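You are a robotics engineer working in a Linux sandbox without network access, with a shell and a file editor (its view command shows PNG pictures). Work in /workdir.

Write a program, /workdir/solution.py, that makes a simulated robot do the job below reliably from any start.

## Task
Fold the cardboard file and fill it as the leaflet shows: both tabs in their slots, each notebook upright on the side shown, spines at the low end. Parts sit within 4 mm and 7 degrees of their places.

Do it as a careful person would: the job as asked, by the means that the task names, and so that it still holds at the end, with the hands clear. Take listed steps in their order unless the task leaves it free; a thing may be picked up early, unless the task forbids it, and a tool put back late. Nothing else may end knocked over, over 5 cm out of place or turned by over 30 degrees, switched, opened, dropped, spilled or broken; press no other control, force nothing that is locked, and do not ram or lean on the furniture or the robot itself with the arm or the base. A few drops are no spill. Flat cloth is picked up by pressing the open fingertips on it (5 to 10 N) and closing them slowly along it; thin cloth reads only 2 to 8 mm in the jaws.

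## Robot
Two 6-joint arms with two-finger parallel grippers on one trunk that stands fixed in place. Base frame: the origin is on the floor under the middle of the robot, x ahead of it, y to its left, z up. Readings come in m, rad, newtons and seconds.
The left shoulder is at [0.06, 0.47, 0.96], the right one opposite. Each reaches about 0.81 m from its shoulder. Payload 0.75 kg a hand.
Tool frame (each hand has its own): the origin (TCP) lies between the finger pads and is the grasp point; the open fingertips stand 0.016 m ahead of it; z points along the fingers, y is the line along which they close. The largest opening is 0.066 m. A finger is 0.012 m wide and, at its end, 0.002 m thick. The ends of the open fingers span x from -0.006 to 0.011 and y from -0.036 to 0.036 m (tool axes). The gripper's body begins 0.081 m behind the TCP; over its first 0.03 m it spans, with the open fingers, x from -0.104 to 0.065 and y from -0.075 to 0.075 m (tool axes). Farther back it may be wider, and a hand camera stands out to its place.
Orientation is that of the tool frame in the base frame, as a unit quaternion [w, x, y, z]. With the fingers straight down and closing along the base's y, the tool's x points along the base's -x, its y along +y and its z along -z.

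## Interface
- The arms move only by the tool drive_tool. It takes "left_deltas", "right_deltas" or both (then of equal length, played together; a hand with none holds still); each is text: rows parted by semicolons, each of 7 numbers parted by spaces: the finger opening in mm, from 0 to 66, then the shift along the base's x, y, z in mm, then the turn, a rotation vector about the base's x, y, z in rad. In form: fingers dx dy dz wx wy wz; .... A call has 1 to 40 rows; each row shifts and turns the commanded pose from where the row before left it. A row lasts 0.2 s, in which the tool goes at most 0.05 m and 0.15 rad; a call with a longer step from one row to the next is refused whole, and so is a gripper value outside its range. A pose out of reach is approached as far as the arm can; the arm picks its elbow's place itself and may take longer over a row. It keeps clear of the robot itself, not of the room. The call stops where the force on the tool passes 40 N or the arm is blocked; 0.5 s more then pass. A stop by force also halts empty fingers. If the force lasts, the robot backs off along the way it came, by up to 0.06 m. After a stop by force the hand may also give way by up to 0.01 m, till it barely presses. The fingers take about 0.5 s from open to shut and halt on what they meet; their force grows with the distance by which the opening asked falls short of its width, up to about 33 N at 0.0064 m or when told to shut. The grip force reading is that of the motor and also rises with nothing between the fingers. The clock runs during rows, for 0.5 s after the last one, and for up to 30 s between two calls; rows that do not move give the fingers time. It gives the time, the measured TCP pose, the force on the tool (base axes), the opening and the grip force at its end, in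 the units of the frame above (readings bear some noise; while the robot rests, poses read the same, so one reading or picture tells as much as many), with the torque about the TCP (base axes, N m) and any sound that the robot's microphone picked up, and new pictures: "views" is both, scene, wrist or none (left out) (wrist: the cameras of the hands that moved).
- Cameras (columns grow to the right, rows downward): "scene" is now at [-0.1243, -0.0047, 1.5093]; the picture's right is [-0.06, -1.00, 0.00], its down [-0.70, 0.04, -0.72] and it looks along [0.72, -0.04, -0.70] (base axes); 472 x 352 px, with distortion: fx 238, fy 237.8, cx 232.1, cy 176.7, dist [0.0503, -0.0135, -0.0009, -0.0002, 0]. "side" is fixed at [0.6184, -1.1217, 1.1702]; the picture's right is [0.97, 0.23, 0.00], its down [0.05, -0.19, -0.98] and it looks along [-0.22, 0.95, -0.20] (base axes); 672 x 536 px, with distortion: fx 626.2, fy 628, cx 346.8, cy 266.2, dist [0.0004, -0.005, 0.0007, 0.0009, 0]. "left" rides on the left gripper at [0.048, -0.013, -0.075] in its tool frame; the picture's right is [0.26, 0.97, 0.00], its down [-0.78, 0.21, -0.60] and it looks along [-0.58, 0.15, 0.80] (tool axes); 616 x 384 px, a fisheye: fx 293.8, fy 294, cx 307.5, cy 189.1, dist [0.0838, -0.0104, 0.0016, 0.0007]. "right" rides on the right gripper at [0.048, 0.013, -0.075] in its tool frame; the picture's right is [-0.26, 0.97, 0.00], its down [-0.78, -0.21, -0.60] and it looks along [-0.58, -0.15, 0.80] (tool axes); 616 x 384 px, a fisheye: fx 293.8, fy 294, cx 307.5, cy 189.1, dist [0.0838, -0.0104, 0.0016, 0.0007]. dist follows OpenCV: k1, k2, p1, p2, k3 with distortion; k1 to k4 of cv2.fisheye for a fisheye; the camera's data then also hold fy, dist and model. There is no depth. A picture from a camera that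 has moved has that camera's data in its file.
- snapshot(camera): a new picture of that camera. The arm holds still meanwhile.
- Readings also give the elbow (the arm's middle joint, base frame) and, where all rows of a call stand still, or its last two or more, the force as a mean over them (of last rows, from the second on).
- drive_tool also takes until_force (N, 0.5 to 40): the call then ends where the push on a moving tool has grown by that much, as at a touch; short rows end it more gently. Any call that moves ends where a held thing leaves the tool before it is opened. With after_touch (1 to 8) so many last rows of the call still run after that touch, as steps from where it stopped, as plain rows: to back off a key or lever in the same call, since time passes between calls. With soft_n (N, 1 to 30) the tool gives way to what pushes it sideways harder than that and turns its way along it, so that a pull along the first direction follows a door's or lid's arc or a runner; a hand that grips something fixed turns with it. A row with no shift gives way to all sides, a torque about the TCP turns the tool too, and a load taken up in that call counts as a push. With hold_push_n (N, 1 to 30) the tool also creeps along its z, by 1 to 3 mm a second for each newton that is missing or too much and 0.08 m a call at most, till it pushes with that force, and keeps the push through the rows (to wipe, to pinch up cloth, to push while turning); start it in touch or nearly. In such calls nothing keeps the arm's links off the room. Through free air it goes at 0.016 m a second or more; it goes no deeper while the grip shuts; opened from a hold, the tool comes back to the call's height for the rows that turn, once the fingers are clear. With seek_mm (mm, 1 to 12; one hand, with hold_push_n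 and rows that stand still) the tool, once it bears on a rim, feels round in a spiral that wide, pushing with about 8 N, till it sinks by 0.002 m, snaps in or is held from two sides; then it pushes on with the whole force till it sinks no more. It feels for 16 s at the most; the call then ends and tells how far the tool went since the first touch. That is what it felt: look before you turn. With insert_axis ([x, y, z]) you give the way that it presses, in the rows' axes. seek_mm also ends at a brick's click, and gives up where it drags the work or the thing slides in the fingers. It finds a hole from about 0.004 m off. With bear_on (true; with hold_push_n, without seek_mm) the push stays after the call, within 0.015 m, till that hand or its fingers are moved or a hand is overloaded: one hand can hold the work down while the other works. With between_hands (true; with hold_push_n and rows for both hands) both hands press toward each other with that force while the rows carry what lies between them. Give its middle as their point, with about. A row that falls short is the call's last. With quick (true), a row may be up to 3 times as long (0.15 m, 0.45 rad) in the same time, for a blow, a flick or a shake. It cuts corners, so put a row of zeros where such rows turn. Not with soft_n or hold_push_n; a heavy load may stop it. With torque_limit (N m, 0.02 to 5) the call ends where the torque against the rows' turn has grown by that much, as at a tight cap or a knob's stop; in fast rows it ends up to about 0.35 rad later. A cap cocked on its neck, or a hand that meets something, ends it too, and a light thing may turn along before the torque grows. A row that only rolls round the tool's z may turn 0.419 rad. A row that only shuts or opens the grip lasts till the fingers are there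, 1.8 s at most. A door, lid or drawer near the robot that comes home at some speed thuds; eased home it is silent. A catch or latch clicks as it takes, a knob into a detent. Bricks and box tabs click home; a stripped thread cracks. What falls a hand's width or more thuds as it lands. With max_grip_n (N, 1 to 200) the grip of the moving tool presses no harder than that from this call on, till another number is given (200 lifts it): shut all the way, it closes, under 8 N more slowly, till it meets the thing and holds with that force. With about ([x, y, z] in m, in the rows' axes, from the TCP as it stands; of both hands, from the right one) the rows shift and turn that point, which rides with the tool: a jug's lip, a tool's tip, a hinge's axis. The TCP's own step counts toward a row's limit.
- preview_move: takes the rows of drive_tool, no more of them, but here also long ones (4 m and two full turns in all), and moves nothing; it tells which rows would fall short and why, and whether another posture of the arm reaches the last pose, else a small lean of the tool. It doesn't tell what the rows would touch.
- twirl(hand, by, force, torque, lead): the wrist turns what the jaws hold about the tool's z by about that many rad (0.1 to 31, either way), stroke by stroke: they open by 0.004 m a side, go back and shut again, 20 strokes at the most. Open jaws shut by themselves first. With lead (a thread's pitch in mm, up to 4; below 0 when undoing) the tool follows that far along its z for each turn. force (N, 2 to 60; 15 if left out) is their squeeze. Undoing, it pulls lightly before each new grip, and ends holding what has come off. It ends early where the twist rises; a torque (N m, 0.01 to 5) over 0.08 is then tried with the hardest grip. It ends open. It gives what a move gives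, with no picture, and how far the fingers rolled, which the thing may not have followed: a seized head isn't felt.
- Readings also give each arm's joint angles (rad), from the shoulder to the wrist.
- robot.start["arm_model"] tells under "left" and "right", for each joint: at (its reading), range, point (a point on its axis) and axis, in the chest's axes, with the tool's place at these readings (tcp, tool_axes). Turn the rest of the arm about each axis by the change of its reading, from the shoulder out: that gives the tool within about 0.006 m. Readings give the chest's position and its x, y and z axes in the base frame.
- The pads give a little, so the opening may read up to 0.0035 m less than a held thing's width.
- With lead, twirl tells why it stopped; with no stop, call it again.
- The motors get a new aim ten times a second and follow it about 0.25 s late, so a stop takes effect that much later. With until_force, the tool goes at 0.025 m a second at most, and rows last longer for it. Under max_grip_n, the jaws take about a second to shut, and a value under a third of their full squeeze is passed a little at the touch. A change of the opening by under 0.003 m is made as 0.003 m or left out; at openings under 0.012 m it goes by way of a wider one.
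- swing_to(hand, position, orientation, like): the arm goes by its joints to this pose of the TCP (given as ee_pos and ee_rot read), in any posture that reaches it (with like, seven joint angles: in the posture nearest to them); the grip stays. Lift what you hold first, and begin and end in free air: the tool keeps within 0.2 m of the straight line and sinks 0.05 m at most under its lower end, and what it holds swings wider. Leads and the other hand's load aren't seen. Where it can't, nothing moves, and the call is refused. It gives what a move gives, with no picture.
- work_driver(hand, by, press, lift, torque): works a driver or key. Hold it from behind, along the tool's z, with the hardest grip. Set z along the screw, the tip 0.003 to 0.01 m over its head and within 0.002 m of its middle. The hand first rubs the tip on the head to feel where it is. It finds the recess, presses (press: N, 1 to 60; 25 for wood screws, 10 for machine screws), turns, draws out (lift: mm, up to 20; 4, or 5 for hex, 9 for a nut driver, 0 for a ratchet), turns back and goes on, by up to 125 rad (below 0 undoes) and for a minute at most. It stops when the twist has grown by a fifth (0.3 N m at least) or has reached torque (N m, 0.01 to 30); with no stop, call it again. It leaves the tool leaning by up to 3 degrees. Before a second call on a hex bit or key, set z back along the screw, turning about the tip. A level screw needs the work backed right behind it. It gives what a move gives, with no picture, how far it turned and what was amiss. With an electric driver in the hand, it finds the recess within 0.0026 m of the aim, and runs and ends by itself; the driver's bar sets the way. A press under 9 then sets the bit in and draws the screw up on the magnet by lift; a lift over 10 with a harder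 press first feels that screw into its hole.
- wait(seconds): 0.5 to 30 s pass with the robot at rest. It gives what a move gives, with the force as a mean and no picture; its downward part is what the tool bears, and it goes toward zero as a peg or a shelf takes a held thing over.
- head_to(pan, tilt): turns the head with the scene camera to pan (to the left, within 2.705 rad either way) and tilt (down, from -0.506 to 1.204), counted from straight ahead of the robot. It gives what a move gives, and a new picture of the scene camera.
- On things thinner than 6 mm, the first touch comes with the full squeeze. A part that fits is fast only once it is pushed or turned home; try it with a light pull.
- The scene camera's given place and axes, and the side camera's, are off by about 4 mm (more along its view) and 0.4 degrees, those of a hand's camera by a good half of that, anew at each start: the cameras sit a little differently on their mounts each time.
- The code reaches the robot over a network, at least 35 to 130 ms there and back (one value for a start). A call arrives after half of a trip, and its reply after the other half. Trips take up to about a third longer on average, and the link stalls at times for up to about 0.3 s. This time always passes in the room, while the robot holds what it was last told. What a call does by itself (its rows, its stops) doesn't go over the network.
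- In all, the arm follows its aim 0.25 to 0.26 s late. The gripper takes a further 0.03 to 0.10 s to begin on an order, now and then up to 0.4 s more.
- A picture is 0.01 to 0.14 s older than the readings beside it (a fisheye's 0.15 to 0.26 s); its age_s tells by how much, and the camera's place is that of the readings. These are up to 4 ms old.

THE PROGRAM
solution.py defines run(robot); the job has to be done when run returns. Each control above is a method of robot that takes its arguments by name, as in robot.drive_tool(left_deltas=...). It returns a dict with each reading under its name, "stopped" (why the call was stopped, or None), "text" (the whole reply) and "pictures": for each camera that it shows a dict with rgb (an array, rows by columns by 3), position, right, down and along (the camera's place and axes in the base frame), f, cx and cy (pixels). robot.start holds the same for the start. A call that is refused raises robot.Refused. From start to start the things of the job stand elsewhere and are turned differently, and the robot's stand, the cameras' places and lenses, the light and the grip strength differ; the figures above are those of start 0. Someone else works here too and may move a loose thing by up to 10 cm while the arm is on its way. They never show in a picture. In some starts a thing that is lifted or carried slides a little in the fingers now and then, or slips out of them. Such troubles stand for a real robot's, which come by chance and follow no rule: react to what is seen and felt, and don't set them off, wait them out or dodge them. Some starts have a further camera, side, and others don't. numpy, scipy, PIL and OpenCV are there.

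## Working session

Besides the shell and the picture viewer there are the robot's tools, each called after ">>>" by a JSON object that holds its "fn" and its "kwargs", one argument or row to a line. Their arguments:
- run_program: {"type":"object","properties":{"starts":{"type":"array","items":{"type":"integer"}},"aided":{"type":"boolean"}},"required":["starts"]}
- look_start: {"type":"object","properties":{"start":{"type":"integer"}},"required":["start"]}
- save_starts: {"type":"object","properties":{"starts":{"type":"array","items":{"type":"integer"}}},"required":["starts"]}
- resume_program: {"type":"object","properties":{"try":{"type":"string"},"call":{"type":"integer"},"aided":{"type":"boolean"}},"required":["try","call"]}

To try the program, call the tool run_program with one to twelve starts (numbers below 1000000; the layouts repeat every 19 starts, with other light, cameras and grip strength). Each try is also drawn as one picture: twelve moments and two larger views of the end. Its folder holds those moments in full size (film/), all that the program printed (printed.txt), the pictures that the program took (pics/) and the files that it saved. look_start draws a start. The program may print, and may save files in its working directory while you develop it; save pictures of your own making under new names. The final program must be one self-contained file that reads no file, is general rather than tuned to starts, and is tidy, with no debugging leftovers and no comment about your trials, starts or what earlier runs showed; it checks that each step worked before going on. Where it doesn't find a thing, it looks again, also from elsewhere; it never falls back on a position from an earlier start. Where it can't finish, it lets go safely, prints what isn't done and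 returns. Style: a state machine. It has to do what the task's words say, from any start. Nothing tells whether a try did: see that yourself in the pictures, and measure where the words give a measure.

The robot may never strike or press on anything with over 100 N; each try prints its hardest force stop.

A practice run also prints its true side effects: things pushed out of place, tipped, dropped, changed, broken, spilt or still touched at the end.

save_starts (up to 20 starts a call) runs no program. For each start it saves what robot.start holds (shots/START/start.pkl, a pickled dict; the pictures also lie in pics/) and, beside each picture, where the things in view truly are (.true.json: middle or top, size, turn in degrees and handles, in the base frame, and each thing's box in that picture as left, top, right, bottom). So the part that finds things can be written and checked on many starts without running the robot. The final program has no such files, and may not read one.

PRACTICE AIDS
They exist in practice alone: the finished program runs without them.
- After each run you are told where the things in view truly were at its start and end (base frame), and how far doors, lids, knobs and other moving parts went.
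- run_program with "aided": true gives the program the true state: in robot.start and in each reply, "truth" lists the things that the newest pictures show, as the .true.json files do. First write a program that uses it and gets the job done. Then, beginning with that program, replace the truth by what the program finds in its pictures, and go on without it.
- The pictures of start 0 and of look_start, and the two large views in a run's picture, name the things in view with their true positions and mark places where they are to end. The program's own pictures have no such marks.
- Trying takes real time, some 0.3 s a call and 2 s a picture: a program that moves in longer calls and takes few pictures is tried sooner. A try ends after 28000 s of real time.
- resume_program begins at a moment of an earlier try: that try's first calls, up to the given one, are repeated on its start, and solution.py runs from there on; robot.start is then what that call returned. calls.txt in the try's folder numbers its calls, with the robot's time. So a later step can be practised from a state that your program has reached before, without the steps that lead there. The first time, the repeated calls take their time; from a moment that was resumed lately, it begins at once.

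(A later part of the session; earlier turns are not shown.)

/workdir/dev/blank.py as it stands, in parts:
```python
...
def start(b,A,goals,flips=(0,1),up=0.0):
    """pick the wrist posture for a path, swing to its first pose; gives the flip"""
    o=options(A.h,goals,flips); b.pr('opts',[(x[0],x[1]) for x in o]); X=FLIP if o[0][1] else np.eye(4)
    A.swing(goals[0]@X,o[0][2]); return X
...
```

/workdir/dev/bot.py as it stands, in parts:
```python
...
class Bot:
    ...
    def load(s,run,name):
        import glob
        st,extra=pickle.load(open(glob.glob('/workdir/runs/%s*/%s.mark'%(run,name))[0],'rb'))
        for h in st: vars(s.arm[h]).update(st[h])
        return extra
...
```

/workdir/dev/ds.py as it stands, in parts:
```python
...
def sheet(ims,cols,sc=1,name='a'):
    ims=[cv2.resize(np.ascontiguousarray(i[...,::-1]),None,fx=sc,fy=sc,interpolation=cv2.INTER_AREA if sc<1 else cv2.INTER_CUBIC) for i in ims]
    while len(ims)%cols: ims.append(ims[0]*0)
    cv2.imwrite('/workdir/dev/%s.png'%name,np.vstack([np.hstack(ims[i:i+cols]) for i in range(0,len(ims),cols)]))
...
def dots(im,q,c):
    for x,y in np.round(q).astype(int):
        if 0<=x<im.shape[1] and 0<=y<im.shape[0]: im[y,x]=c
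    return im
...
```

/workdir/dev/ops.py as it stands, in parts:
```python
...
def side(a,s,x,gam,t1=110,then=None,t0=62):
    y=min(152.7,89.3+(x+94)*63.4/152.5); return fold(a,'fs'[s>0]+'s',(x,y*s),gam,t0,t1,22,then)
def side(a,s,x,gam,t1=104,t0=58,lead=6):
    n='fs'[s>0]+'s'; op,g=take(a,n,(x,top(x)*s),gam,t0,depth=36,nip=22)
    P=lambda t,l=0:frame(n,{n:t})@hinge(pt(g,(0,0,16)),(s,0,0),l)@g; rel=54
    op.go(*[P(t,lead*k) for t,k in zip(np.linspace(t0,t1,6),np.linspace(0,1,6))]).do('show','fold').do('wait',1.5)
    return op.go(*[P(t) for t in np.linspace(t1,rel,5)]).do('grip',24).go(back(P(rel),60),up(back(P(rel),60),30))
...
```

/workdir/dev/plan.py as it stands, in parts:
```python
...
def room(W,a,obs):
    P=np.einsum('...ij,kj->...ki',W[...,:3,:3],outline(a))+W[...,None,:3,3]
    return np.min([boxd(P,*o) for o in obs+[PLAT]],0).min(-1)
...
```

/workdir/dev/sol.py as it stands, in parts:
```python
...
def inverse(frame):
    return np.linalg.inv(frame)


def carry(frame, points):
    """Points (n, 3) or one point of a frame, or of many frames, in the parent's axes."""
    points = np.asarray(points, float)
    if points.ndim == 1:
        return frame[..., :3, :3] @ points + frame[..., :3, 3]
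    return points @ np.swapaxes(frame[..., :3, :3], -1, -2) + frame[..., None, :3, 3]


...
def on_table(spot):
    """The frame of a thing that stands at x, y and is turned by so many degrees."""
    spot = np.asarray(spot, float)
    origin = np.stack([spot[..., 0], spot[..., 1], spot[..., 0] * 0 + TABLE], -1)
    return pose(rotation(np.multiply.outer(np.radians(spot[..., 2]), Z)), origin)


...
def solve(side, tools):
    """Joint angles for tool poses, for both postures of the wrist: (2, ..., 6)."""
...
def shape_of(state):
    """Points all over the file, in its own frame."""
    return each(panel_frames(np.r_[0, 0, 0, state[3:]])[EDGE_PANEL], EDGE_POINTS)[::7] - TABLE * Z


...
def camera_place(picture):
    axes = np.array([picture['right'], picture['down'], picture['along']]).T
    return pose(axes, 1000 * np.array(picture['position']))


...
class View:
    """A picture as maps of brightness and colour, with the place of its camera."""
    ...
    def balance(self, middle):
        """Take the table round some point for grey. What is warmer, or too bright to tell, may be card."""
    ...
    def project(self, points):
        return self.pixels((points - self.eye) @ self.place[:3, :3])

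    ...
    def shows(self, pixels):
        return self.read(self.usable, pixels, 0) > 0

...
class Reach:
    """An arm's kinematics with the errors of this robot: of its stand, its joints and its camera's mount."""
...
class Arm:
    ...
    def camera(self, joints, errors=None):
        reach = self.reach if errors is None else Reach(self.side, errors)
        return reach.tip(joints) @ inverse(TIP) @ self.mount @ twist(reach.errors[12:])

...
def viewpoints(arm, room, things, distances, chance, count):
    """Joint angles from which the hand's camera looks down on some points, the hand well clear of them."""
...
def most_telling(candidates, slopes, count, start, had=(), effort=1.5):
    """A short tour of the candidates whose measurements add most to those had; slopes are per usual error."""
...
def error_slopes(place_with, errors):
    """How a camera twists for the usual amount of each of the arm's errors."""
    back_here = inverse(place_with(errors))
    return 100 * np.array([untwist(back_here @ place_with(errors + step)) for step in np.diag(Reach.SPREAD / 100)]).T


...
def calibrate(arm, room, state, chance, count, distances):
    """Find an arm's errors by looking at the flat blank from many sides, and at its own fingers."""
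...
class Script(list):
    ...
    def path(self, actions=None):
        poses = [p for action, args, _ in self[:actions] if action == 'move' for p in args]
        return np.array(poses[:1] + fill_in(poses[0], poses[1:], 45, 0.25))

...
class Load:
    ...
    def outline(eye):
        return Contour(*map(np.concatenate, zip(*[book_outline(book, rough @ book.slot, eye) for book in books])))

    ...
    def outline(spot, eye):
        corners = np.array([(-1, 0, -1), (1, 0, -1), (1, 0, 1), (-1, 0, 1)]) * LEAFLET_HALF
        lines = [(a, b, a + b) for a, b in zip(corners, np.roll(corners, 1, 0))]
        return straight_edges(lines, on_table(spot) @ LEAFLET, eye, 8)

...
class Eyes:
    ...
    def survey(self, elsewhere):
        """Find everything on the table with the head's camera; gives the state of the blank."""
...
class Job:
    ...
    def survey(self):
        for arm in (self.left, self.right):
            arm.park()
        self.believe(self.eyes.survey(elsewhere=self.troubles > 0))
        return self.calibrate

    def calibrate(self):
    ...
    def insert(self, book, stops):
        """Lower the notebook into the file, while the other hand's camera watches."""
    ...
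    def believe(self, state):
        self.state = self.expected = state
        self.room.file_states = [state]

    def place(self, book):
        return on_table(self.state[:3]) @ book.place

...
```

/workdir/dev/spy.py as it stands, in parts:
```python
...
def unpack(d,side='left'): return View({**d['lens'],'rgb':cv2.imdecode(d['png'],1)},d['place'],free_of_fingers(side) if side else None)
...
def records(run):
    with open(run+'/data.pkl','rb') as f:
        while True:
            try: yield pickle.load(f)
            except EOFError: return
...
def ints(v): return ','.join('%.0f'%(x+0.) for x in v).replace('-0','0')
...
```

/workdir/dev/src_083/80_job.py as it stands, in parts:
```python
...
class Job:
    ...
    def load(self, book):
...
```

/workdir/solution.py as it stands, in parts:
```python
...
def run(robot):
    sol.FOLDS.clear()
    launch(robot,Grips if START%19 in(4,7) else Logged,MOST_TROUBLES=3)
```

>>> {"fn": "run_program", "kwargs": {
  "starts": [118,121,132,124],
  "aided": true
}}

```text
start 118: the program ran to its end; ended at 501 s after 278 calls; force stops 0; side effects: none; picture: runs/082_start118/film.png
truly, at the start (base frame, m): cardboard file middle [0.415, 0.301, 0.741], turned -108.0 degrees; orange notebook middle [0.38, -0.111, 0.842], turned -25.0 degrees; green notebook middle [0.349, -0.176, 0.855], turned -25.0 degrees; notebook rack middle [0.364, -0.143, 0.775], turned -115.0 degrees; cardboard file tall inner wall middle [0.325, 0.031, 0.741], turned to -0.0 degrees (shut 90.0, open 0.0); cardboard file tall wall top middle [0.345, 0.091, 0.741], turned to -0.0 degrees (shut 90.0, open 0.0); cardboard file tall outer wall middle [0.365, 0.151, 0.741], turned to 0.0 degrees (shut 90.0, open 0.0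); cardboard file first side tall ear middle [0.296, 0.227, 0.741], turned to 0.0 degrees (shut 90.0, open 0.0); cardboard file first side middle [0.334, 0.316, 0.741], turned to -0.0 degrees (shut 90.0, open 0.0); cardboard file second side tall ear middle [0.466, 0.17, 0.741], turned to 0.0 degrees (shut 90.0, open 0.0); cardboard file second side middle [0.489, 0.264, 0.741], turned to -0.0 degrees (shut 90.0, open 0.0); cardboard file first side low ear middle [0.394, 0.421, 0.741], turned to 0.0 degrees (shut 90.0, open 0.0); cardboard file low outer wall middle [0.455, 0.421, 0.741], turned to 0.0 degrees (shut 90.0, open 0.0); cardboard file second side low ear middle [0.505, 0.384, 0.741], turned to 0.0 degrees (shut 90.0, open 0.0)
truly, at the end (base frame, m): cardboard file middle [0.415, 0.301, 0.741], turned -108.0 degrees; orange notebook middle [0.355, -0.142, 0.842], turned -27.0 degrees; green notebook middle [0.381, -0.406, 0.752], turned 130.0 degrees; notebook rack middle [0.347, -0.178, 0.775], turned -117.0 degrees; cardboard file low wall top middle [0.466, 0.452, 0.741], turned to -0.0 degrees (shut 90.0, open 0.0); cardboard file low inner wall middle [0.476, 0.482, 0.741], turned to -0.0 degrees (shut 90.0, open 0.0); cardboard file low outer wall middle [0.455, 0.421, 0.741], turned to 0.0 degrees (shut 90.0, open 0.0); cardboard file first side low ear middle [0.394, 0.421, 0.741], turned to 0.0 degrees (shut 90.0, open 0.0); cardboard file second side low ear middle [0.505, 0.384, 0.741], turned to 0.0 degrees (shut 90.0, open 0.0); cardboard file first side middle [0.334, 0.316, 0.741], turned to -0.0 degrees (shut 90.0, open 0.0); cardboard file second side middle [0.489, 0.264, 0.741], turned to -0.0 degrees (shut 90.0, open 0.0)
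truly, parts that move: cardboard file tall inner wall turns from 90 (shut) to 0 (open) degrees: -0 at the start, -0 to -0 on the way, -0 at the end; cardboard file tall wall top turns from 90 (shut) to 0 (open) degrees: -0 at the start, -0 to -0 on the way, -0 at the end; cardboard file tall outer wall turns from 90 (shut) to 0 (open) degrees: 0 at the start, 0 to 0 on the way, 0 at the end; cardboard file first side tall ear turns from 90 (shut) to 0 (open) degrees: 0 at the start, 0 to 0 on the way, 0 at the end; cardboard file first side turns from 90 (shut) to 0 (open) degrees: -0 at the start, -0 to -0 on the way, -0 at the end; cardboard file second side tall ear turns from 90 (shut) to 0 (open) degrees: 0 at the start, 0 to 0 on the way, 0 at the end; cardboard file second side turns from 90 (shut) to 0 (open) degrees: -0 at the start, -0 to -0 on the way, -0 at the end; cardboard file first side low ear turns from 90 (shut) to 0 (open) degrees: 0 at the start, 0 to 0 on the way, 0 at the end

start 121: the program ran to its end; ended at 277 s after 128 calls; force stops 1, the hardest at 40 N; side effects: none; picture: runs/082_start121/film.png
truly, at the start (base frame, m): cardboard file middle [0.38, 0.31, 0.741], turned -78.0 degrees; orange notebook middle [0.413, -0.097, 0.842], turned -30.0 degrees; green notebook middle [0.377, -0.159, 0.855], turned -30.0 degrees; cardboard file first side middle [0.303, 0.282, 0.741], turned to -0.0 degrees (shut 90.0, open 0.0); cardboard file first side tall ear middle [0.314, 0.187, 0.741], turned to 0.0 degrees (shut 90.0, open 0.0); notebook rack middle [0.395, -0.128, 0.775], turned -120.0 degrees; cardboard file tall outer wall middle [0.412, 0.155, 0.741], turned to 0.0 degrees (shut 90.0, open 0.0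); cardboard file second side middle [0.463, 0.315, 0.741], turned to -0.0 degrees (shut 90.0, open 0.0); cardboard file second side tall ear middle [0.49, 0.223, 0.741], turned to 0.0 degrees (shut 90.0, open 0.0); cardboard file first side low ear middle [0.301, 0.403, 0.741], turned to 0.0 degrees (shut 90.0, open 0.0); cardboard file tall inner wall middle [0.437, 0.032, 0.741], turned to -0.0 degrees (shut 90.0, open 0.0); cardboard file tall wall top middle [0.425, 0.093, 0.741], turned to -0.0 degrees (shut 90.0, open 0.0); cardboard file low outer wall middle [0.355, 0.434, 0.741], turned to 0.0 degrees (shut 90.0, open 0.0); cardboard file second side low ear middle [0.416, 0.427, 0.741], turned to 0.0 degrees (shut 90.0, open 0.0); file leaflet middle [0.647, 0.248, 0.873], turned -85.0 degrees; cardboard file low wall top middle [0.348, 0.466, 0.741], turned to -0.0 degrees (shut 90.0, open 0.0)
truly, at the end (base frame, m): cardboard file middle [0.381, 0.32, 0.742], turned -78.0 degrees; orange notebook middle [0.472, -0.009, 0.787], turned -33.0 degrees; green notebook middle [0.376, -0.161, 0.855], turned -30.0 degrees; notebook rack middle [0.394, -0.13, 0.775], turned -120.0 degrees; cardboard file second side low ear middle [0.415, 0.437, 0.742], turned to 0.0 degrees (shut 90.0, open 0.0); cardboard file low outer wall middle [0.354, 0.444, 0.742], turned to -0.0 degrees (shut 90.0, open 0.0); cardboard file low wall top middle [0.347, 0.475, 0.742], turned to 0.0 degrees (shut 90.0, open 0.0); cardboard file low inner wall middle [0.341, 0.506, 0.742], turned to 0.0 degrees (shut 90.0, open 0.0); cardboard file second side middle [0.463, 0.326, 0.741], turned to 0.0 degrees (shut 90.0, open 0.0); cardboard file first side low ear middle [0.301, 0.412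, 0.742], turned to 0.0 degrees (shut 90.0, open 0.0); cardboard file tall inner wall middle [0.44, 0.042, 0.741], turned to 1.2 degrees (shut 90.0, open 0.0); file leaflet middle [0.647, 0.248, 0.873], turned -85.0 degrees; cardboard file first side middle [0.303, 0.291, 0.742], turned to 0.0 degrees (shut 90.0, open 0.0); cardboard file second side tall ear middle [0.491, 0.233, 0.741], turned to 0.0 degrees (shut 90.0, open 0.0)
truly, parts that move: cardboard file first side turns from 90 (shut) to 0 (open) degrees: -0 at the start, -0 to -0 on the way, 0 at the end; cardboard file first side tall ear turns from 90 (shut) to 0 (open) degrees: 0 at the start, 0 to 0 on the way, 0 at the end; cardboard file tall outer wall turns from 90 (shut) to 0 (open) degrees: 0 at the start, 0 to 0 on the way, 0 at the end; cardboard file second side turns from 90 (shut) to 0 (open) degrees: -0 at the start, -0 to -0 on the way, 0 at the end; cardboard file second side tall ear turns from 90 (shut) to 0 (open) degrees: 0 at the start, 0 to 0 on the way, 0 at the end; cardboard file first side low ear turns from 90 (shut) to 0 (open) degrees: 0 at the start, 0 to 0 on the way, 0 at the end; cardboard file tall inner wall turns from 90 (shut) to 0 (open) degrees: -0 at the start, -0 to 1.2 on the way, 1.2 at the end; cardboard file tall wall top turns from 90 (shut) to 0 (open) degrees: -0 at the start, -1.3 to -0 on the way, -1.3 at the end
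Trouble: the views of the right hand do not agree

start 132: the program ran to its end; ended at 279 s after 123 calls; force stops 0; side effects: none; picture: runs/082_start132/film.png
truly, at the start (base frame, m): cardboard file middle [0.414, 0.311, 0.741], turned -118.0 degrees; orange notebook middle [0.367, -0.151, 0.842], turned 11.0 degrees; green notebook middle [0.381, -0.221, 0.855], turned 11.0 degrees; cardboard file tall outer wall middle [0.341, 0.171, 0.741], turned to 0.0 degrees (shut 90.0, open 0.0); cardboard file first side tall ear middle [0.285, 0.257, 0.741], turned to 0.0 degrees (shut 90.0, open 0.0); notebook rack middle [0.374, -0.186, 0.775], turned -79.0 degrees; cardboard file second side tall ear middle [0.444, 0.174, 0.741], turned to 0.0 degrees (shut 90.0, open 0.0); cardboard file first side middle [0.337, 0.339, 0.741], turned to -0.0 degrees (shut 90.0, open 0.0); cardboard file tall wall top middle [0.312, 0.114, 0.741], turned to -0.0 degrees (shut 90.0, open 0.0); cardboard file tall inner wall middle [0.283, 0.059, 0.741], turned to -0.0 degrees (shut 90.0, open 0.0); cardboard file second side middle [0.481, 0.263, 0.741], turned to -0.0 degrees (shut 90.0, open 0.0); cardboard file first side low ear middle [0.412, 0.433, 0.741], turned to 0.0 degrees (shut 90.0, open 0.0); cardboard file second side low ear middle [0.516, 0.379, 0.741], turned to 0.0 degrees (shut 90.0, open 0.0); cardboard file low outer wall middle [0.473, 0.423, 0.741], turned to 0.0 degrees (shut 90.0, open 0.0); file leaflet middle [0.681, 0.222, 0.873], turned -83.0 degrees; cardboard file low wall top middle [0.488, 0.452, 0.741], turned to -0.0 degrees (shut 90.0, open 0.0)
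truly, at the end (base frame, m): cardboard file middle [0.337, 0.159, 0.741], turned -50.0 degrees; orange notebook middle [0.367, -0.151, 0.842], turned 11.0 degrees; green notebook middle [0.381, -0.221, 0.855], turned 11.0 degrees; blue plug middle [0.482, -0.579, 0.746], turned 0.0 degrees; green plug middle [0.58, -0.577, 0.746], turned 0.0 degrees; green plug middle [0.632, -0.585, 0.746], turned 0.0 degrees; cardboard file second side low ear middle [0.313, 0.279, 0.742], turned to 0.0 degrees (shut 90.0, open 0.0)
truly, parts that move: cardboard file tall outer wall turns from 90 (shut) to 0 (open) degrees: 0 at the start, 0 to 0.3 on the way, -0 at the end; cardboard file first side tall ear turns from 90 (shut) to 0 (open) degrees: 0 at the start, 0 to 0 on the way, 0 at the end; cardboard file second side tall ear turns from 90 (shut) to 0 (open) degrees: 0 at the start, 0 to 0 on the way, 0 at the end; cardboard file first side turns from 90 (shut) to 0 (open) degrees: -0 at the start, -0 to 0.2 on the way, 0.2 at the end; cardboard file tall wall top turns from 90 (shut) to 0 (open) degrees: -0 at the start, -0.1 to 0.1 on the way, 0.1 at the end; cardboard file tall inner wall turns from 90 (shut) to 0 (open) degrees: -0 at the start, -0 to 0.2 on the way, 0.2 at the end; cardboard file second side turns from 90 (shut) to 0 (open) degrees: -0 at the start, -0 to 0.2 on the way, 0.1 at the end; cardboard file first side low ear turns from 90 (shut) to 0 (open) degrees: 0 at the start, 0 to 0.1 on the way, 0.1 at the end
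Trouble: no room to orange
Trouble: no room to orange
Trouble: no room to orange
Trouble: no room to orange
Not done: put the orange notebook in its place; put the green notebook in its place.

start 124: the program ran to its end; ended at 308 s after 129 calls; force stops 0; side effects: none; picture: runs/082_start124/film.png
truly, at the start (base frame, m): cardboard file middle [0.516, 0.28, 0.741], turned -122.0 degrees; orange notebook middle [0.425, -0.144, 0.842], turned 24.0 degrees; green notebook middle [0.454, -0.209, 0.855], turned 24.0 degrees; cardboard file first side tall ear middle [0.383, 0.237, 0.741], turned to 0.0 degrees (shut 90.0, open 0.0); cardboard file tall outer wall middle [0.432, 0.146, 0.741], turned to 0.0 degrees (shut 90.0, open 0.0); blue plug middle [0.582, -0.579, 0.746], turned 0.0 degrees; cardboard file first side middle [0.441, 0.314, 0.741], turned to -0.0 degrees (shut 90.0, open 0.0); cardboard file tall wall top middle [0.398, 0.092, 0.741], turned to -0.0 degrees (shut 90.0, open 0.0); cardboard file tall inner wall middle [0.365, 0.039, 0.741], turned to -0.0 degrees (shut 90.0, open 0.0); cardboard file second side tall ear middle [0.535, 0.141, 0.741], turned to 0.0 degrees (shut 90.0, open 0.0); cardboard file second side middle [0.579, 0.227, 0.741], turned to -0.0 degrees (shut 90.0, open 0.0); cardboard file first side low ear middle [0.524, 0.402, 0.741], turned to 0.0 degrees (shut 90.0, open 0.0); green plug middle [0.68, -0.577, 0.746], turned 0.0 degrees; cardboard file low outer wall middle [0.584, 0.387, 0.741], turned to 0.0 degrees (shut 90.0, open 0.0); cardboard file second side low ear middle [0.623, 0.34, 0.741], turned to 0.0 degrees (shut 90.0, open 0.0)
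truly, at the end (base frame, m): cardboard file middle [0.516, 0.28, 0.741], turned -122.0 degrees; orange notebook middle [0.425, -0.144, 0.842], turned 24.0 degrees; green notebook middle [0.454, -0.209, 0.855], turned 24.0 degrees; cardboard file first side low ear middle [0.524, 0.402, 0.741], turned to 0.0 degrees (shut 90.0, open 0.0); cardboard file first side middle [0.441, 0.314, 0.741], turned to -0.0 degrees (shut 90.0, open 0.0); cardboard file low outer wall middle [0.584, 0.387, 0.741], turned to 0.0 degrees (shut 90.0, open 0.0); cardboard file low wall top middle [0.601, 0.414, 0.741], turned to -0.0 degrees (shut 90.0, open 0.0); blue plug middle [0.582, -0.579, 0.746], turned 0.0 degrees; cardboard file low inner wall middle [0.618, 0.441, 0.741], turned to -0.0 degrees (shut 90.0, open 0.0); cardboard file second side low ear middle [0.623, 0.34, 0.741], turned to 0.0 degrees (shut 90.0, open 0.0); cardboard file first side tall ear middle [0.383, 0.237, 0.741], turned to 0.0 degrees (shut 90.0, open 0.0)
truly, parts that move: cardboard file first side tall ear turns from 90 (shut) to 0 (open) degrees: 0 at the start, 0 to 0 on the way, 0 at the end; cardboard file tall outer wall turns from 90 (shut) to 0 (open) degrees: 0 at the start, 0 to 0 on the way, 0 at the end; cardboard file first side turns from 90 (shut) to 0 (open) degrees: -0 at the start, -0 to -0 on the way, -0 at the end; cardboard file tall wall top turns from 90 (shut) to 0 (open) degrees: -0 at the start, -0 to -0 on the way, -0 at the end; cardboard file tall inner wall turns from 90 (shut) to 0 (open) degrees: -0 at the start, -0 to -0 on the way, -0 at the end; cardboard file second side tall ear turns from 90 (shut) to 0 (open) degrees: 0 at the start, 0 to 0 on the way, 0 at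 the end; cardboard file second side turns from 90 (shut) to 0 (open) degrees: -0 at the start, -0 to -0 on the way, -0 at the end; cardboard file first side low ear turns from 90 (shut) to 0 (open) degrees: 0 at the start, 0 to 0 on the way, 0 at the end
Trouble: the right arm was stopped on its way
Trouble: no room to orange
Trouble: no room to orange
Trouble: no room to orange
Not done: put the orange notebook in its place; put the green notebook in its place.
```

```bash
cd /workdir; for d in runs/082_*; do echo $d; cut -c1-260 $d/out.txt; done
```

```text
runs/082_start118
  48 begin                        @415,301,-109 F 0/0/0 S 0/0/0 L 0/0/0 T 0/0/0 e7 
   orange r2 true tilt 0.0 err 4.8,9.0,-2.3 yaw 0.1 seen 1.1,0.2  
orange lean 0 x 0 flip 0 w 21.8: [-0.1,-2.2,1.0 t2.0 servo 2,2,-1 f9.6] [-1.5,-6.2,-4.0 t1.0 servo 1,0,-6 f-8.3] [-2.4,-6.6,-3.0 t1.0 servo 0,0,-4 f-2.1] 
   orange r2 true tilt 0.0 err 4.8,9.6,-4.6 yaw -0.3 seen 0.7,0.1  
orange lean 30 x 6 flip 0 w 21.9: [0.8,-4.0,1.0 t2.0 servo 1,0,0 f4.1] [-0.2,-6.7,-6.0 t1.0 servo 0,0,-7 f-7.6] [0.7,-6.3,-5.0 t1.0 servo 2,0,-5 f-2.4] MOVED?
   orange r2 true tilt 0.0 err 5.4,9.3,-3.8 yaw 1.3 seen 1.1,0.7  
orange lean 0 x -12 flip 0 w 21.9: [-0.5,-3.6,1.0 t2.0 servo 1,1,-2 f6.0] [-1.4,-6.2,-2.0 t1.0 servo 1,0,-5 f-9.0] [-1.0,-7.1,-2.0 t1.0 servo 1,0,-4 f-1.7] 
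   orange r2 true tilt 0.0 err 6.1,8.1,-0.4 yaw 0.6 seen 1.1,0.2  
orange lean 0 x -25 flip 0 w 21.9: [-0.0,-4.5,1.0 t3.0 servo 1,0,-1 f3.0] [-3.6,-6.2,-6.0 t2.0 servo 1,1,-6 f-8.6] [-4.5,-6.7,-5.0 t3.0 servo 0,0,-5 f-1.8] 
   orange r2 true tilt 0.0 err 6.9,7.0,1.1 yaw 0.8 seen 0.5,-0.3  
orange lean 15 x -40 flip 0 w 21.9: [0.0,-2.2,1.0 t2.0 servo 2,1,0 f2.6] [-7.1,-5.9,-8.0 t5.0 servo 0,1,-6 f-9.2] [-7.1,-5.9,-8.0 t6.0 servo 2,1,-4 f-1.6] 
   green r2 true tilt 0.0 err 7.7,7.9,-1.2 yaw 0.0 seen -0.1,-0.2  
green lean 0 x 0 flip 1 w 23.8: [0.0,-2.2,0.0 t2.0 servo 0,2,0 f5.5] [-1.3,-6.3,-5.0 t0.0 servo 0,1,-6 f-10.1] [-1.3,-6.3,-4.0 t1.0 servo 0,0,-5 f-3.2] 
   green r2 true tilt 0.0 err 5.2,9.0,-3.3 yaw 0.1 seen 0.2,-0.0  
green lean 45 x 8 flip 1 w 24.0: [-0.4,-3.6,0.0 t2.0 servo 0,1,0 f5.5] [-1.7,-5.4,-5.0 t1.0 servo -1,1,-5 f-10.1] [0.9,-6.3,-3.0 t1.0 servo 1,-1,-4 f-2.9] 
   green r2 true tilt 0.0 err 6.9,8.4,-2.3 yaw 0.5 seen 0.2,0.2  
green lean 80 x 12 flip 0 w 24.0: [-0.4,-3.6,0.0 t2.0 servo 1,0,0 f2.5] [-0.4,-5.8,-3.0 t1.0 servo 0,1,-3 f-10.1] [-0.9,-4.9,20.0 t1.0 servo 1,4,19 f22.7] MOVED?
   green r4 true tilt 90.0 FAILED 
END (look)  sim 501 real 587 cpu 61
runs/082_start121
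  91 begin                        @380,310,-78 F 0/0/0 S 0/0/0 L 0/0/0 T 0/0/0? e5 RECOVER(the views of the right hand do not agree)
   orange r2 true tilt 0.0 err 2.7,6.9,-0.6 yaw -0.2 seen 1.2,0.2  
orange lean 0 x 0 flip 1 w 21.7: [0.1,-2.2,1.0 t2.0 servo 0,1,-1 f4.6] [-0.6,-5.0,-3.0 t1.0 servo -1,1,-6 f-8.5] [-1.1,-4.1,20.0 t0.0 servo -1,2,18 f16.9] STOP the force on the tool passed its limit at 40 N
   orange r4 true tilt 113.0 FAILED 
END (look)  sim 277 real 353 cpu 84
runs/082_start124
  89 begin                        @516,280,-122 F 0/0/0 S 0/0/0 L 0/0/0? T 0/0/0 e11 STOP the arm was blocked; the commanded pose is now the RECOVER(the right arm was stopped on its way)
   orange r2 true tilt 0.0 err 6.6,-8.1,-0.8 yaw -0.3 seen -0.5,0.1  
 104 orange                       @516,280,-122 F 0/0/0 S 0/0/0 L 0/0/0 T 0/0/0 e12 RECOVER(no room to orange)
   orange r2 true tilt 0.0 err 6.2,-8.8,-1.5 yaw -0.3 seen -0.8,-0.1  
 119 orange                       @516,280,-122 F 0/0/0 S 0/0/0 L 0/0/0 T 0/0/0 e12 RECOVER(no room to orange)
   orange r2 true tilt 0.0 err 6.5,-5.8,-0.1 yaw 0.1 seen 1.0,-0.2  
END orange  sim 308 real 383 cpu 116
runs/082_start132
  49 begin                        @414,311,-117 F 0/0/0 S 0/0/0 L 0/0/0 T 0/0/0? e6 
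  68 slide l 340,160,-50          @337,159,-50 F 0/0/0 S 0/0/0 L 0/0/0 T 0/0/0 e5 
   orange r2 true tilt 0.0 err 5.4,1.7,-2.8 yaw -0.0 seen 1.5,0.3  
  83 orange                       @337,159,-50 F 0/0/0 S 0/0/0 L 0/0/0 T 0/0/0? e5 RECOVER(no room to orange) SHORT right hand out of reach, approached as far as the arm can: row 7 (row 7: joint 5 at its end (1 is at
   orange r2 true tilt 0.0 err 0.9,-0.3,-1.6 yaw -0.3 seen 0.3,1.8  
  98 orange                       @337,159,-50 F 0/0/0 S 0/0/0 L 0/0/0 T 0/0/0? e5 RECOVER(no room to orange) SHORT right hand out of reach, approached as far as the arm can: row 9 (row 9: joint 5 at its end (1 is at
   orange r2 true tilt 0.0 err 6.5,-2.2,-0.3 yaw -1.7 seen -0.3,-0.8  
 113 orange                       @337,159,-50 F 0/0/0 S 0/0/0 L 0/0/0 T 0/0/0? e5 RECOVER(no room to orange)
   orange r2 true tilt 0.0 err 3.7,1.4,-1.3 yaw -0.7 seen 1.8,0.5  
END orange  sim 279 real 351 cpu 98
```

```bash
cd /workdir; grep -n -i "block" -B3 runs/082_start124/calls.txt | cut -c1-330 | head -20; cat > /tmp/v.py <<'EOF'
import sys; sys.path.insert(0,'/workdir/dev')
from ds import *
R=[d for k,d in records('/workdir/runs/082_start118') if k=='book']
ims=[unpack(p,'right').rgb for p in R[-1]['views']]
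sheet(ims,2,1.1)
EOF
python3 /tmp/v.py; ls runs/082_start124 runs/082_start124/pics | head -50 | tr '\n' ' '
```

```text
runs/082_start124: calls.txt data.pkl film film.png out.txt pics printed.txt solution.py start.pkl  runs/082_start124/pics: 000_left.json 000_left.png 000_right.json 000_right.png 000_scene.json 000_scene.png 000_side.json 000_side.png 006_scene.json 006_scene.png 007_scene.json 007_scene.png 008_scene.json 008_scene.png 011_left.json 011_left.png 013_left.json 013_left.png 016_left.json 016_left.png 018_left.json 018_left.png 021_left.json 021_left.png 023_left.json 023_left.png 026_left.json 026_left.png 029_left.json 029_left.png 031_left.json 031_left.png 035_scene.json 035_scene.png 037_right.json 037_right.png 040_right.json 040_right.png 
```

View /workdir/dev/a.png

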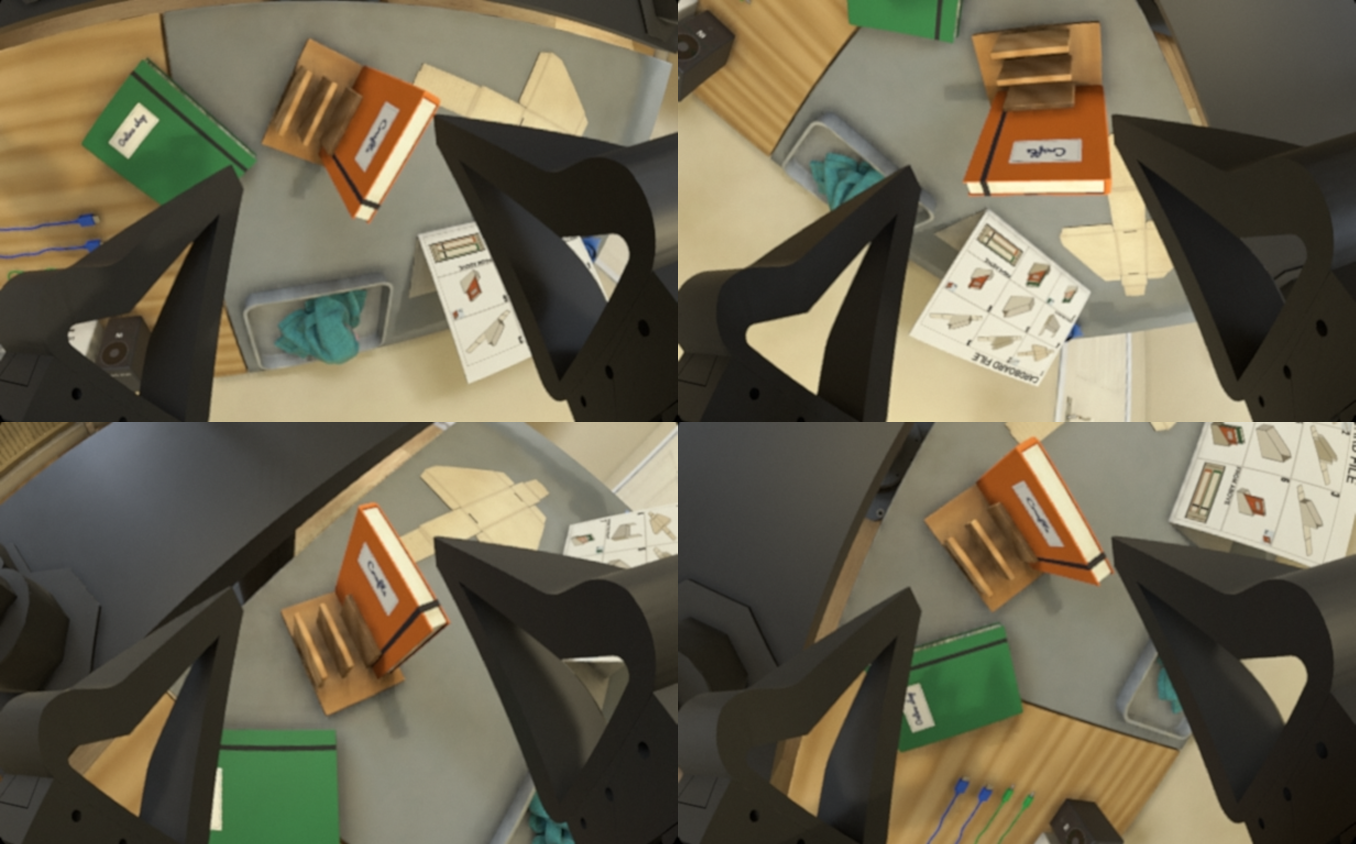

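```bash
cd /workdir; sed -n 30,50p runs/082_start124/calls.txt | cut -c1-250; python3 dev/show.py 2>&1 | tail -1; cat dev/show.py | head -20
```

```text
30 81.3 s drive_tool
31 84.0 s swing_to
32 84.7 s drive_tool
33 88.4 s swing_to
34 89.1 s drive_tool
35 92.2 s swing_to
36 93.0 s drive_tool
37 96.0 s swing_to
38 96.8 s drive_tool
39 100.5 s swing_to
40 101.3 s drive_tool
41 103.6 s swing_to
42 104.4 s drive_tool
43 106.5 s drive_tool
44 107.5 s swing_to
45 111.0 s swing_to
46 112.5 s head_to
47 114.2 s head_to
48 115.7 s head_to
49 139.5 s swing_to
50 140.3 s drive_tool
IndexError: list index out of range
import sys,glob,cv2,numpy as np,os
# show.py run cam[,cam] cols scale [x0 y0 x1 y1] [sel a:b]
run=sorted(glob.glob('/workdir/runs/*'))[-1] if sys.argv[1]=='.' else sorted(glob.glob('/workdir/runs/'+sys.argv[1]+'*'))[0]
fs=sorted(f for c in sys.argv[2].split(',') for f in glob.glob(run+'/pics/*_'+c+'.png')); cols=int(sys.argv[3]); sc=float(sys.argv[4]); rest=sys.argv[5:]
fs=[f for f in fs if not os.path.basename(f).startswith('000_')]
if rest and (':' in rest[-1] or ',' in rest[-1]):
    s=rest.pop()
    fs=eval('fs[%s]'%s) if ':' in s else [fs[int(i)] for i in s.split(',') if i]
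ims=[]
for f in fs:
    im=cv2.imread(f)
    if 'left' in f or 'right' in f: im=im[::-1,::-1]
    elif rest: x0,y0,x1,y1=map(int,rest); im=im[y0:y1,x0:x1]
    im=cv2.resize(im,None,fx=sc,fy=sc,interpolation=cv2.INTER_CUBIC if sc>1 else cv2.INTER_AREA)
    cv2.putText(im,os.path.basename(f)[:-4],(3,14),0,0.5,(0,255,255),1); ims.append(im)
H=max(i.shape[0] for i in ims); W=max(i.shape[1] for i in ims)
ims=[cv2.copyMakeBorder(i,0,H-i.shape[0],0,W-i.shape[1],0) for i in ims]
while len(ims)%cols: ims.append(ims[0]*0)
cv2.imwrite('/workdir/dev/a.png',np.vstack([np.hstack(ims[i:i+cols]) for i in range(0,len(ims),cols)]))
```

View /workdir/runs/082_start124/film.png

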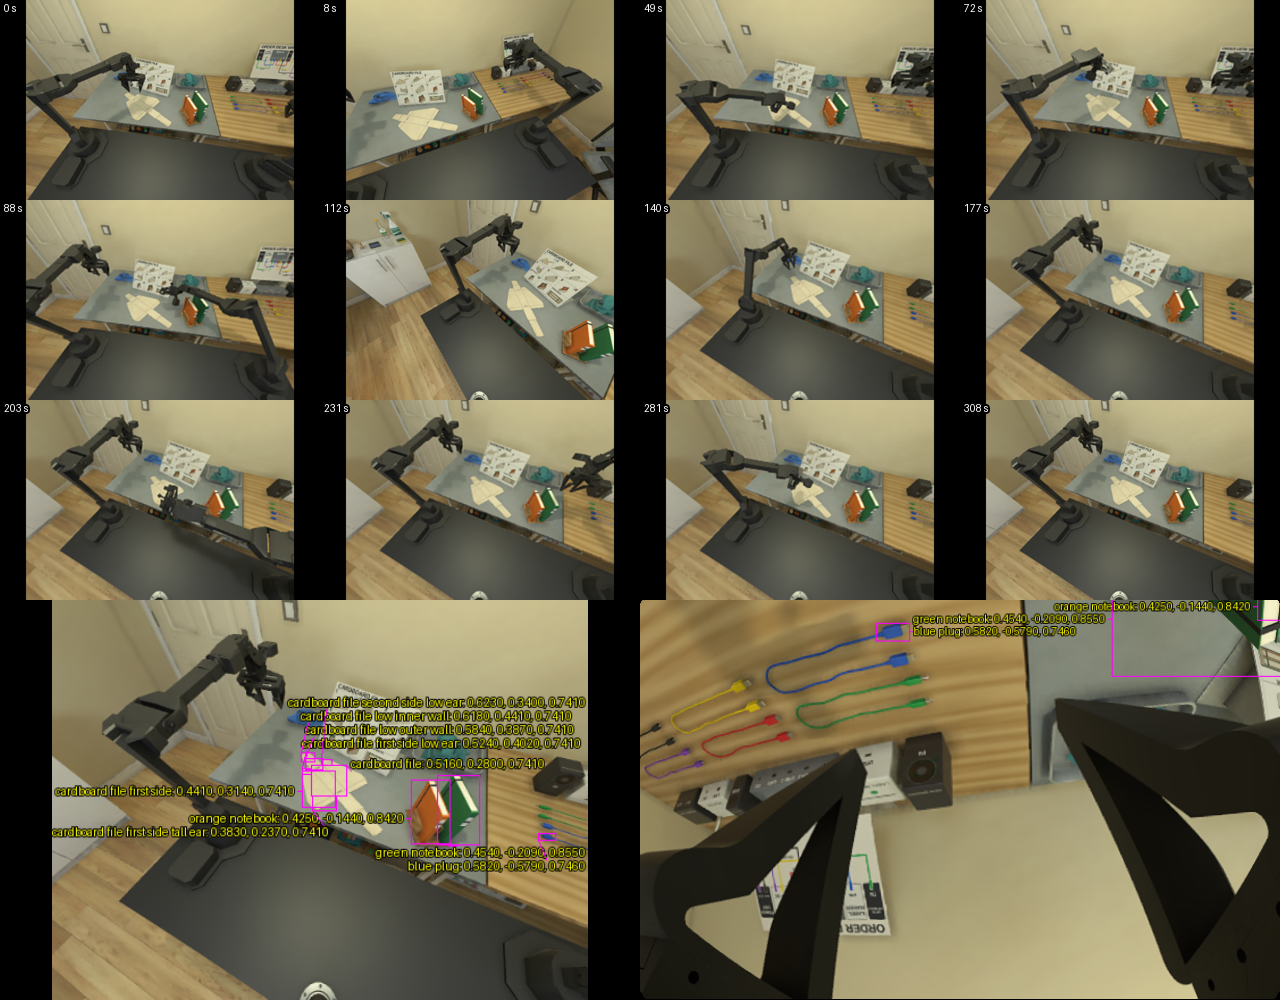

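```bash
cd /workdir; cat > dev/rp.py <<'EOF'
"""Replays survey and calibration offline from a run's pictures."""
from ds import *
class Fake:
    class Refused(Exception): pass
    def __init__(s,run):
        s.start=pickle.load(open(run+'/start.pkl','rb')); s.pics=sorted(f for f in glob.glob(run+'/pics/*.png') if '/000_' not in f); s.reply=dict(s.start); s.log=[]
    def pic(s,cam):
        f=s.pics.pop(0); assert cam in f,(cam,f); j=json.load(open(f[:-3]+'json')); return f,j
if __name__=='__main__':
    r=Fake('/workdir/runs/082_start124'); print(json.load(open(r.pics[14][:-3]+'json')).keys())
    job=Job(r); scenes=[unpack(d['view'],None).balance(np.array([450,150])) for k,d in records('/workdir/runs/082_start124') if k=='scene']
    job.eyes.scene=lambda *h: scenes.pop(0); st=job.eyes.survey(False); job.believe(st); print(st[:3],job.room.rack,job.room.leaflet)
    for arm,count,dist in((job.left,9,(280,380)),(job.right,6,(300,500))):
        arm.goal=PARKED; blank=partial(contour,st)
        def slopes(joints):
            view = arm.lens.but(place=arm.camera(joints)); edge = blank(view.eye); shown = view.shows(view.project(edge.points))
            return view.slopes(edge, view.place)[shown] @ error_slopes(partial(arm.camera, joints), arm.reach.errors) * max(0, shown.mean() - 0.35)
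        c=viewpoints(arm,job.room,carry(on_table(st[:3]),shape_of(st)),dist,job.eyes.chance,150); np.set_printoptions(precision=2)
        for q in most_telling(c,slopes,count,arm.goal,effort=0): print(arm.side,q,ints(arm.reach.tip(q)[:3,3]),ints(arm.camera(q)[:3,3]))
    for f in r.pics[12:20]: print(f[-14:],json.load(open(f[:-3]+'json')).get('position'))
EOF
python3 dev/rp.py; grep -h "" runs/082_start124/calls.txt | sed -n 24,30p
```

```text
dict_keys(['position', 'right', 'down', 'along', 'f', 'cx', 'cy', 'fy', 'dist', 'model', 'age_s'])
[ 526.9  271.9 -122.5] [ 448.  -182.    23.2] [ 717.7  227.7 -104.3]
left [-0.21  0.42  1.55  0.74  1.64 -0.23] 457,409,955 436,466,1036
left [ 0.18 -0.35  2.59  1.74  0.33  1.1 ] 400,336,962 362,373,1049
left [-0.16  0.42  1.62  0.97  1.21  1.72] 543,380,939 561,436,1021
left [ 1.12  0.54  1.4  -0.69  1.71 -0.11] 355,174,937 292,149,1012
left [ 0.99  0.14  1.96 -0.78  1.2  -0.38] 375,254,936 316,262,1018
left [ 1.01  0.76  0.86 -0.73  1.98 -0.84] 413,155,983 375,126,1072
left [-0.05  0.34  1.71 -2.49 -0.95 -0.08] 538,388,905 554,457,978
left [ 1.01  0.71  0.96  2.49 -1.5   0.03] 460,82,949 446,21,1028
left [ 0.79  0.24  1.75  2.51 -0.85  0.45] 467,194,939 451,170,1036
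right [0.96 0.63 0.91 0.36 1.09 0.8 ] 362,87,1001 315,41,1079
right [ 1.38  0.76  0.75 -0.57  0.92  2.72] 281,191,1020 218,178,1098
right [ 0.8   0.77  1.02 -2.64 -0.5   0.03] 520,74,937 527,8,1013
right [ 1.24  0.31  1.62 -1.21  0.34 -2.34] 321,88,1030 271,48,1109
right [ 0.79  0.49  1.18  0.23  0.63 -2.77] 503,15,1027 504,-49,1106
right [ 1.24  0.81  1.    2.4  -0.5  -0.1 ] 359,185,931 299,163,1009
/035_scene.png [-0.1263, 0.012, 1.5069]
/037_right.png [0.3151, 0.042, 1.0813]
/040_right.png [0.2186, 0.179, 1.1016]
/043_right.png [0.5293, 0.0068, 1.0132]
/045_right.png [0.2735, 0.0475, 1.106]
/048_right.png [0.5064, -0.0499, 1.1072]
/050_right.png [0.2997, 0.1634, 1.0113]
/058_scene.png [-0.159, 0.058, 1.4976]
24 69.1 s swing_to
25 69.9 s drive_tool
26 72.3 s swing_to
27 76.0 s swing_to
28 76.1 s snapshot
29 80.5 s swing_to
30 81.3 s drive_tool
```

```bash
cd /workdir; cat > dev/rp.py <<'EOF'
"""Replays the calibration offline from a run's pictures."""
from ds import *
class Fake:
    class Refused(Exception): pass
    def __init__(s,run):
        s.start=pickle.load(open(run+'/start.pkl','rb')); s.pics=sorted(f for f in glob.glob(run+'/pics/*.png') if '/000_' not in f)
def load(f): j=json.load(open(f[:-3]+'json')); j['rgb']=cv2.imread(f)[...,::-1].copy(); return j
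def replay(run,show=False):
    r=Fake(run); job=Job(r); scenes=[unpack(d['view'],None).balance(np.array([450,150])) for k,d in records(run) if k=='scene']
    job.eyes.scene=lambda *h: scenes.pop(0); st=job.eyes.survey(False); job.believe(st); ims=[]
    for arm,count,dist in((job.left,9,(280,380)),(job.right,6,(300,500))):
        pics=[f for f in r.pics if arm.side in f]; arm.goal=PARKED
        def travel(q): arm.goal=q
        def look():
            p=load(pics.pop(0)); both=solve(arm.side,camera_place(p)@inverse(arm.mount)); q=both[abs(both-arm.goal).sum(1).argmin()]; type(arm).joints=property(lambda s:q); assert abs(q-arm.goal).max()<.1
            return View(p,arm.camera(q),arm.lens.usable)
        arm.travel,arm.look=travel,look; log=[]; snap0,fit0=sol.snap,sol.fit_errors
        def snap1(views,outline,*a):
            out=snap0(views,outline,*a); log.append('%.2f'%out[2])
            if out[2]<0.7:
                v=views[0].but(place=views[0].place@inverse(out[0])@views[0].place); ims.append(dots(v.rgb.copy(),v.project(outline(v.eye).points),(255,0,0)))
            return out
        def fit1(s): out=fit0(s); log.append(str(out[1])); return out
        sol.snap,sol.fit_errors=snap1,fit1
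        try: calibrate(arm,job.room,st,job.eyes.chance,count,dist); log.append(str(arm.reach.errors/Reach.SPREAD))
        except Trouble as e: log.append('FAIL')
        sol.snap,sol.fit_errors=snap0,fit0; print(run[-12:],arm.side[0],' '.join(log))
    return ims
if __name__=='__main__':
    ims=[i for run in sorted(glob.glob('/workdir/runs/%s*'%sys.argv[1])) for i in replay(run)]
    ims and sheet(ims[:6],2)
EOF
python3 dev/rp.py 082
```

```text
082_start118 l 1.00 1.00 1.00 1.00 1.00 1.00 1.00 1.00 1.00 1.00 [0.9 0.9 1.5 1.1 0.9 1.6 1.3 1.3 1.8 2.5] [ 0.9 -0.1 -0.2  0.6  0.  -0.2  0.  -0.6 -2.4 -0.8  1.1 -1.8 -0.3 -0.4  0.9 -0.7  0.2  0.1]
082_start118 r 0.98 1.00 0.98 0.99 0.98 0.98 1.00 [0.6 1.1 1.2 0.8 0.8 1.1 1.4] [ 0.6  0.2 -0.4  0.8  0.9  0.2  0.  -0.8 -0.6  0.1 -0.3  0.6  0.3 -0.2 -0.2  0.   0.8  0.6]
082_start121 l 1.00 0.98 0.98 1.00 1.00 1.00 1.00 1.00 1.00 1.00 [1.6 1.3 1.6 1.2 1.1 1.2 0.4 0.5 1.4 2.3] [ 0.9  0.3  0.2 -0.1  0.9 -0.   0.  -1.3  0.8  0.3  0.2 -0.3 -0.5 -0.  -1.  -0.4 -0.6 -0.2]
082_start121 r 0.48 1.00 0.56 1.00 1.00 0.41 1.00 FAIL
082_start124 l 0.99 1.00 1.00 1.00 0.99 0.99 1.00 0.98 0.99 1.00 [1.1 1.3 1.3 1.  0.7 1.1 0.7 1.5 0.5 2.2] [ 1.1 -0.3  0.1 -0.4  0.4  0.4 -0.1 -0.6 -0.5  1.2  0.1 -0.2  0.4  0.5 -0.  -1.2 -0.3 -0.3]
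082_start124 r 0.98 1.00 1.00 0.98 0.98 1.00 1.00 [1.5 0.6 1.4 1.3 0.8 0.6 1.5] [ 0.4 -0.1 -0.4 -0.3 -0.   0.5  0.1 -0.2 -0.  -1.3 -0.1 -0.5  0.5  0.4  1.5 -1.2  0.3  0. ]
082_start132 l 0.99 1.00 1.00 1.00 1.00 1.00 1.00 0.97 1.00 1.00 [0.8 1.4 1.1 0.9 1.9 0.9 1.2 1.2 1.4 2.8] [ 0.7 -0.1  0.2  0.6  0.4 -0.7  0.1 -0.6  0.1 -1.   0.  -0.5  0.   0.7  1.  -0.7 -0.3 -0.4]
082_start132 r 0.98 0.98 0.98 0.99 0.99 0.98 1.00 [1.5 1.2 1.6 1.4 1.4 1.1 1.7] [ 1.   0.3 -0.1 -0.4 -0.9 -0.1 -0.   0.4  1.  -0.2  0.8  0.2 -0.3  0.3  1.1  0.8 -0.3 -0.2]
```

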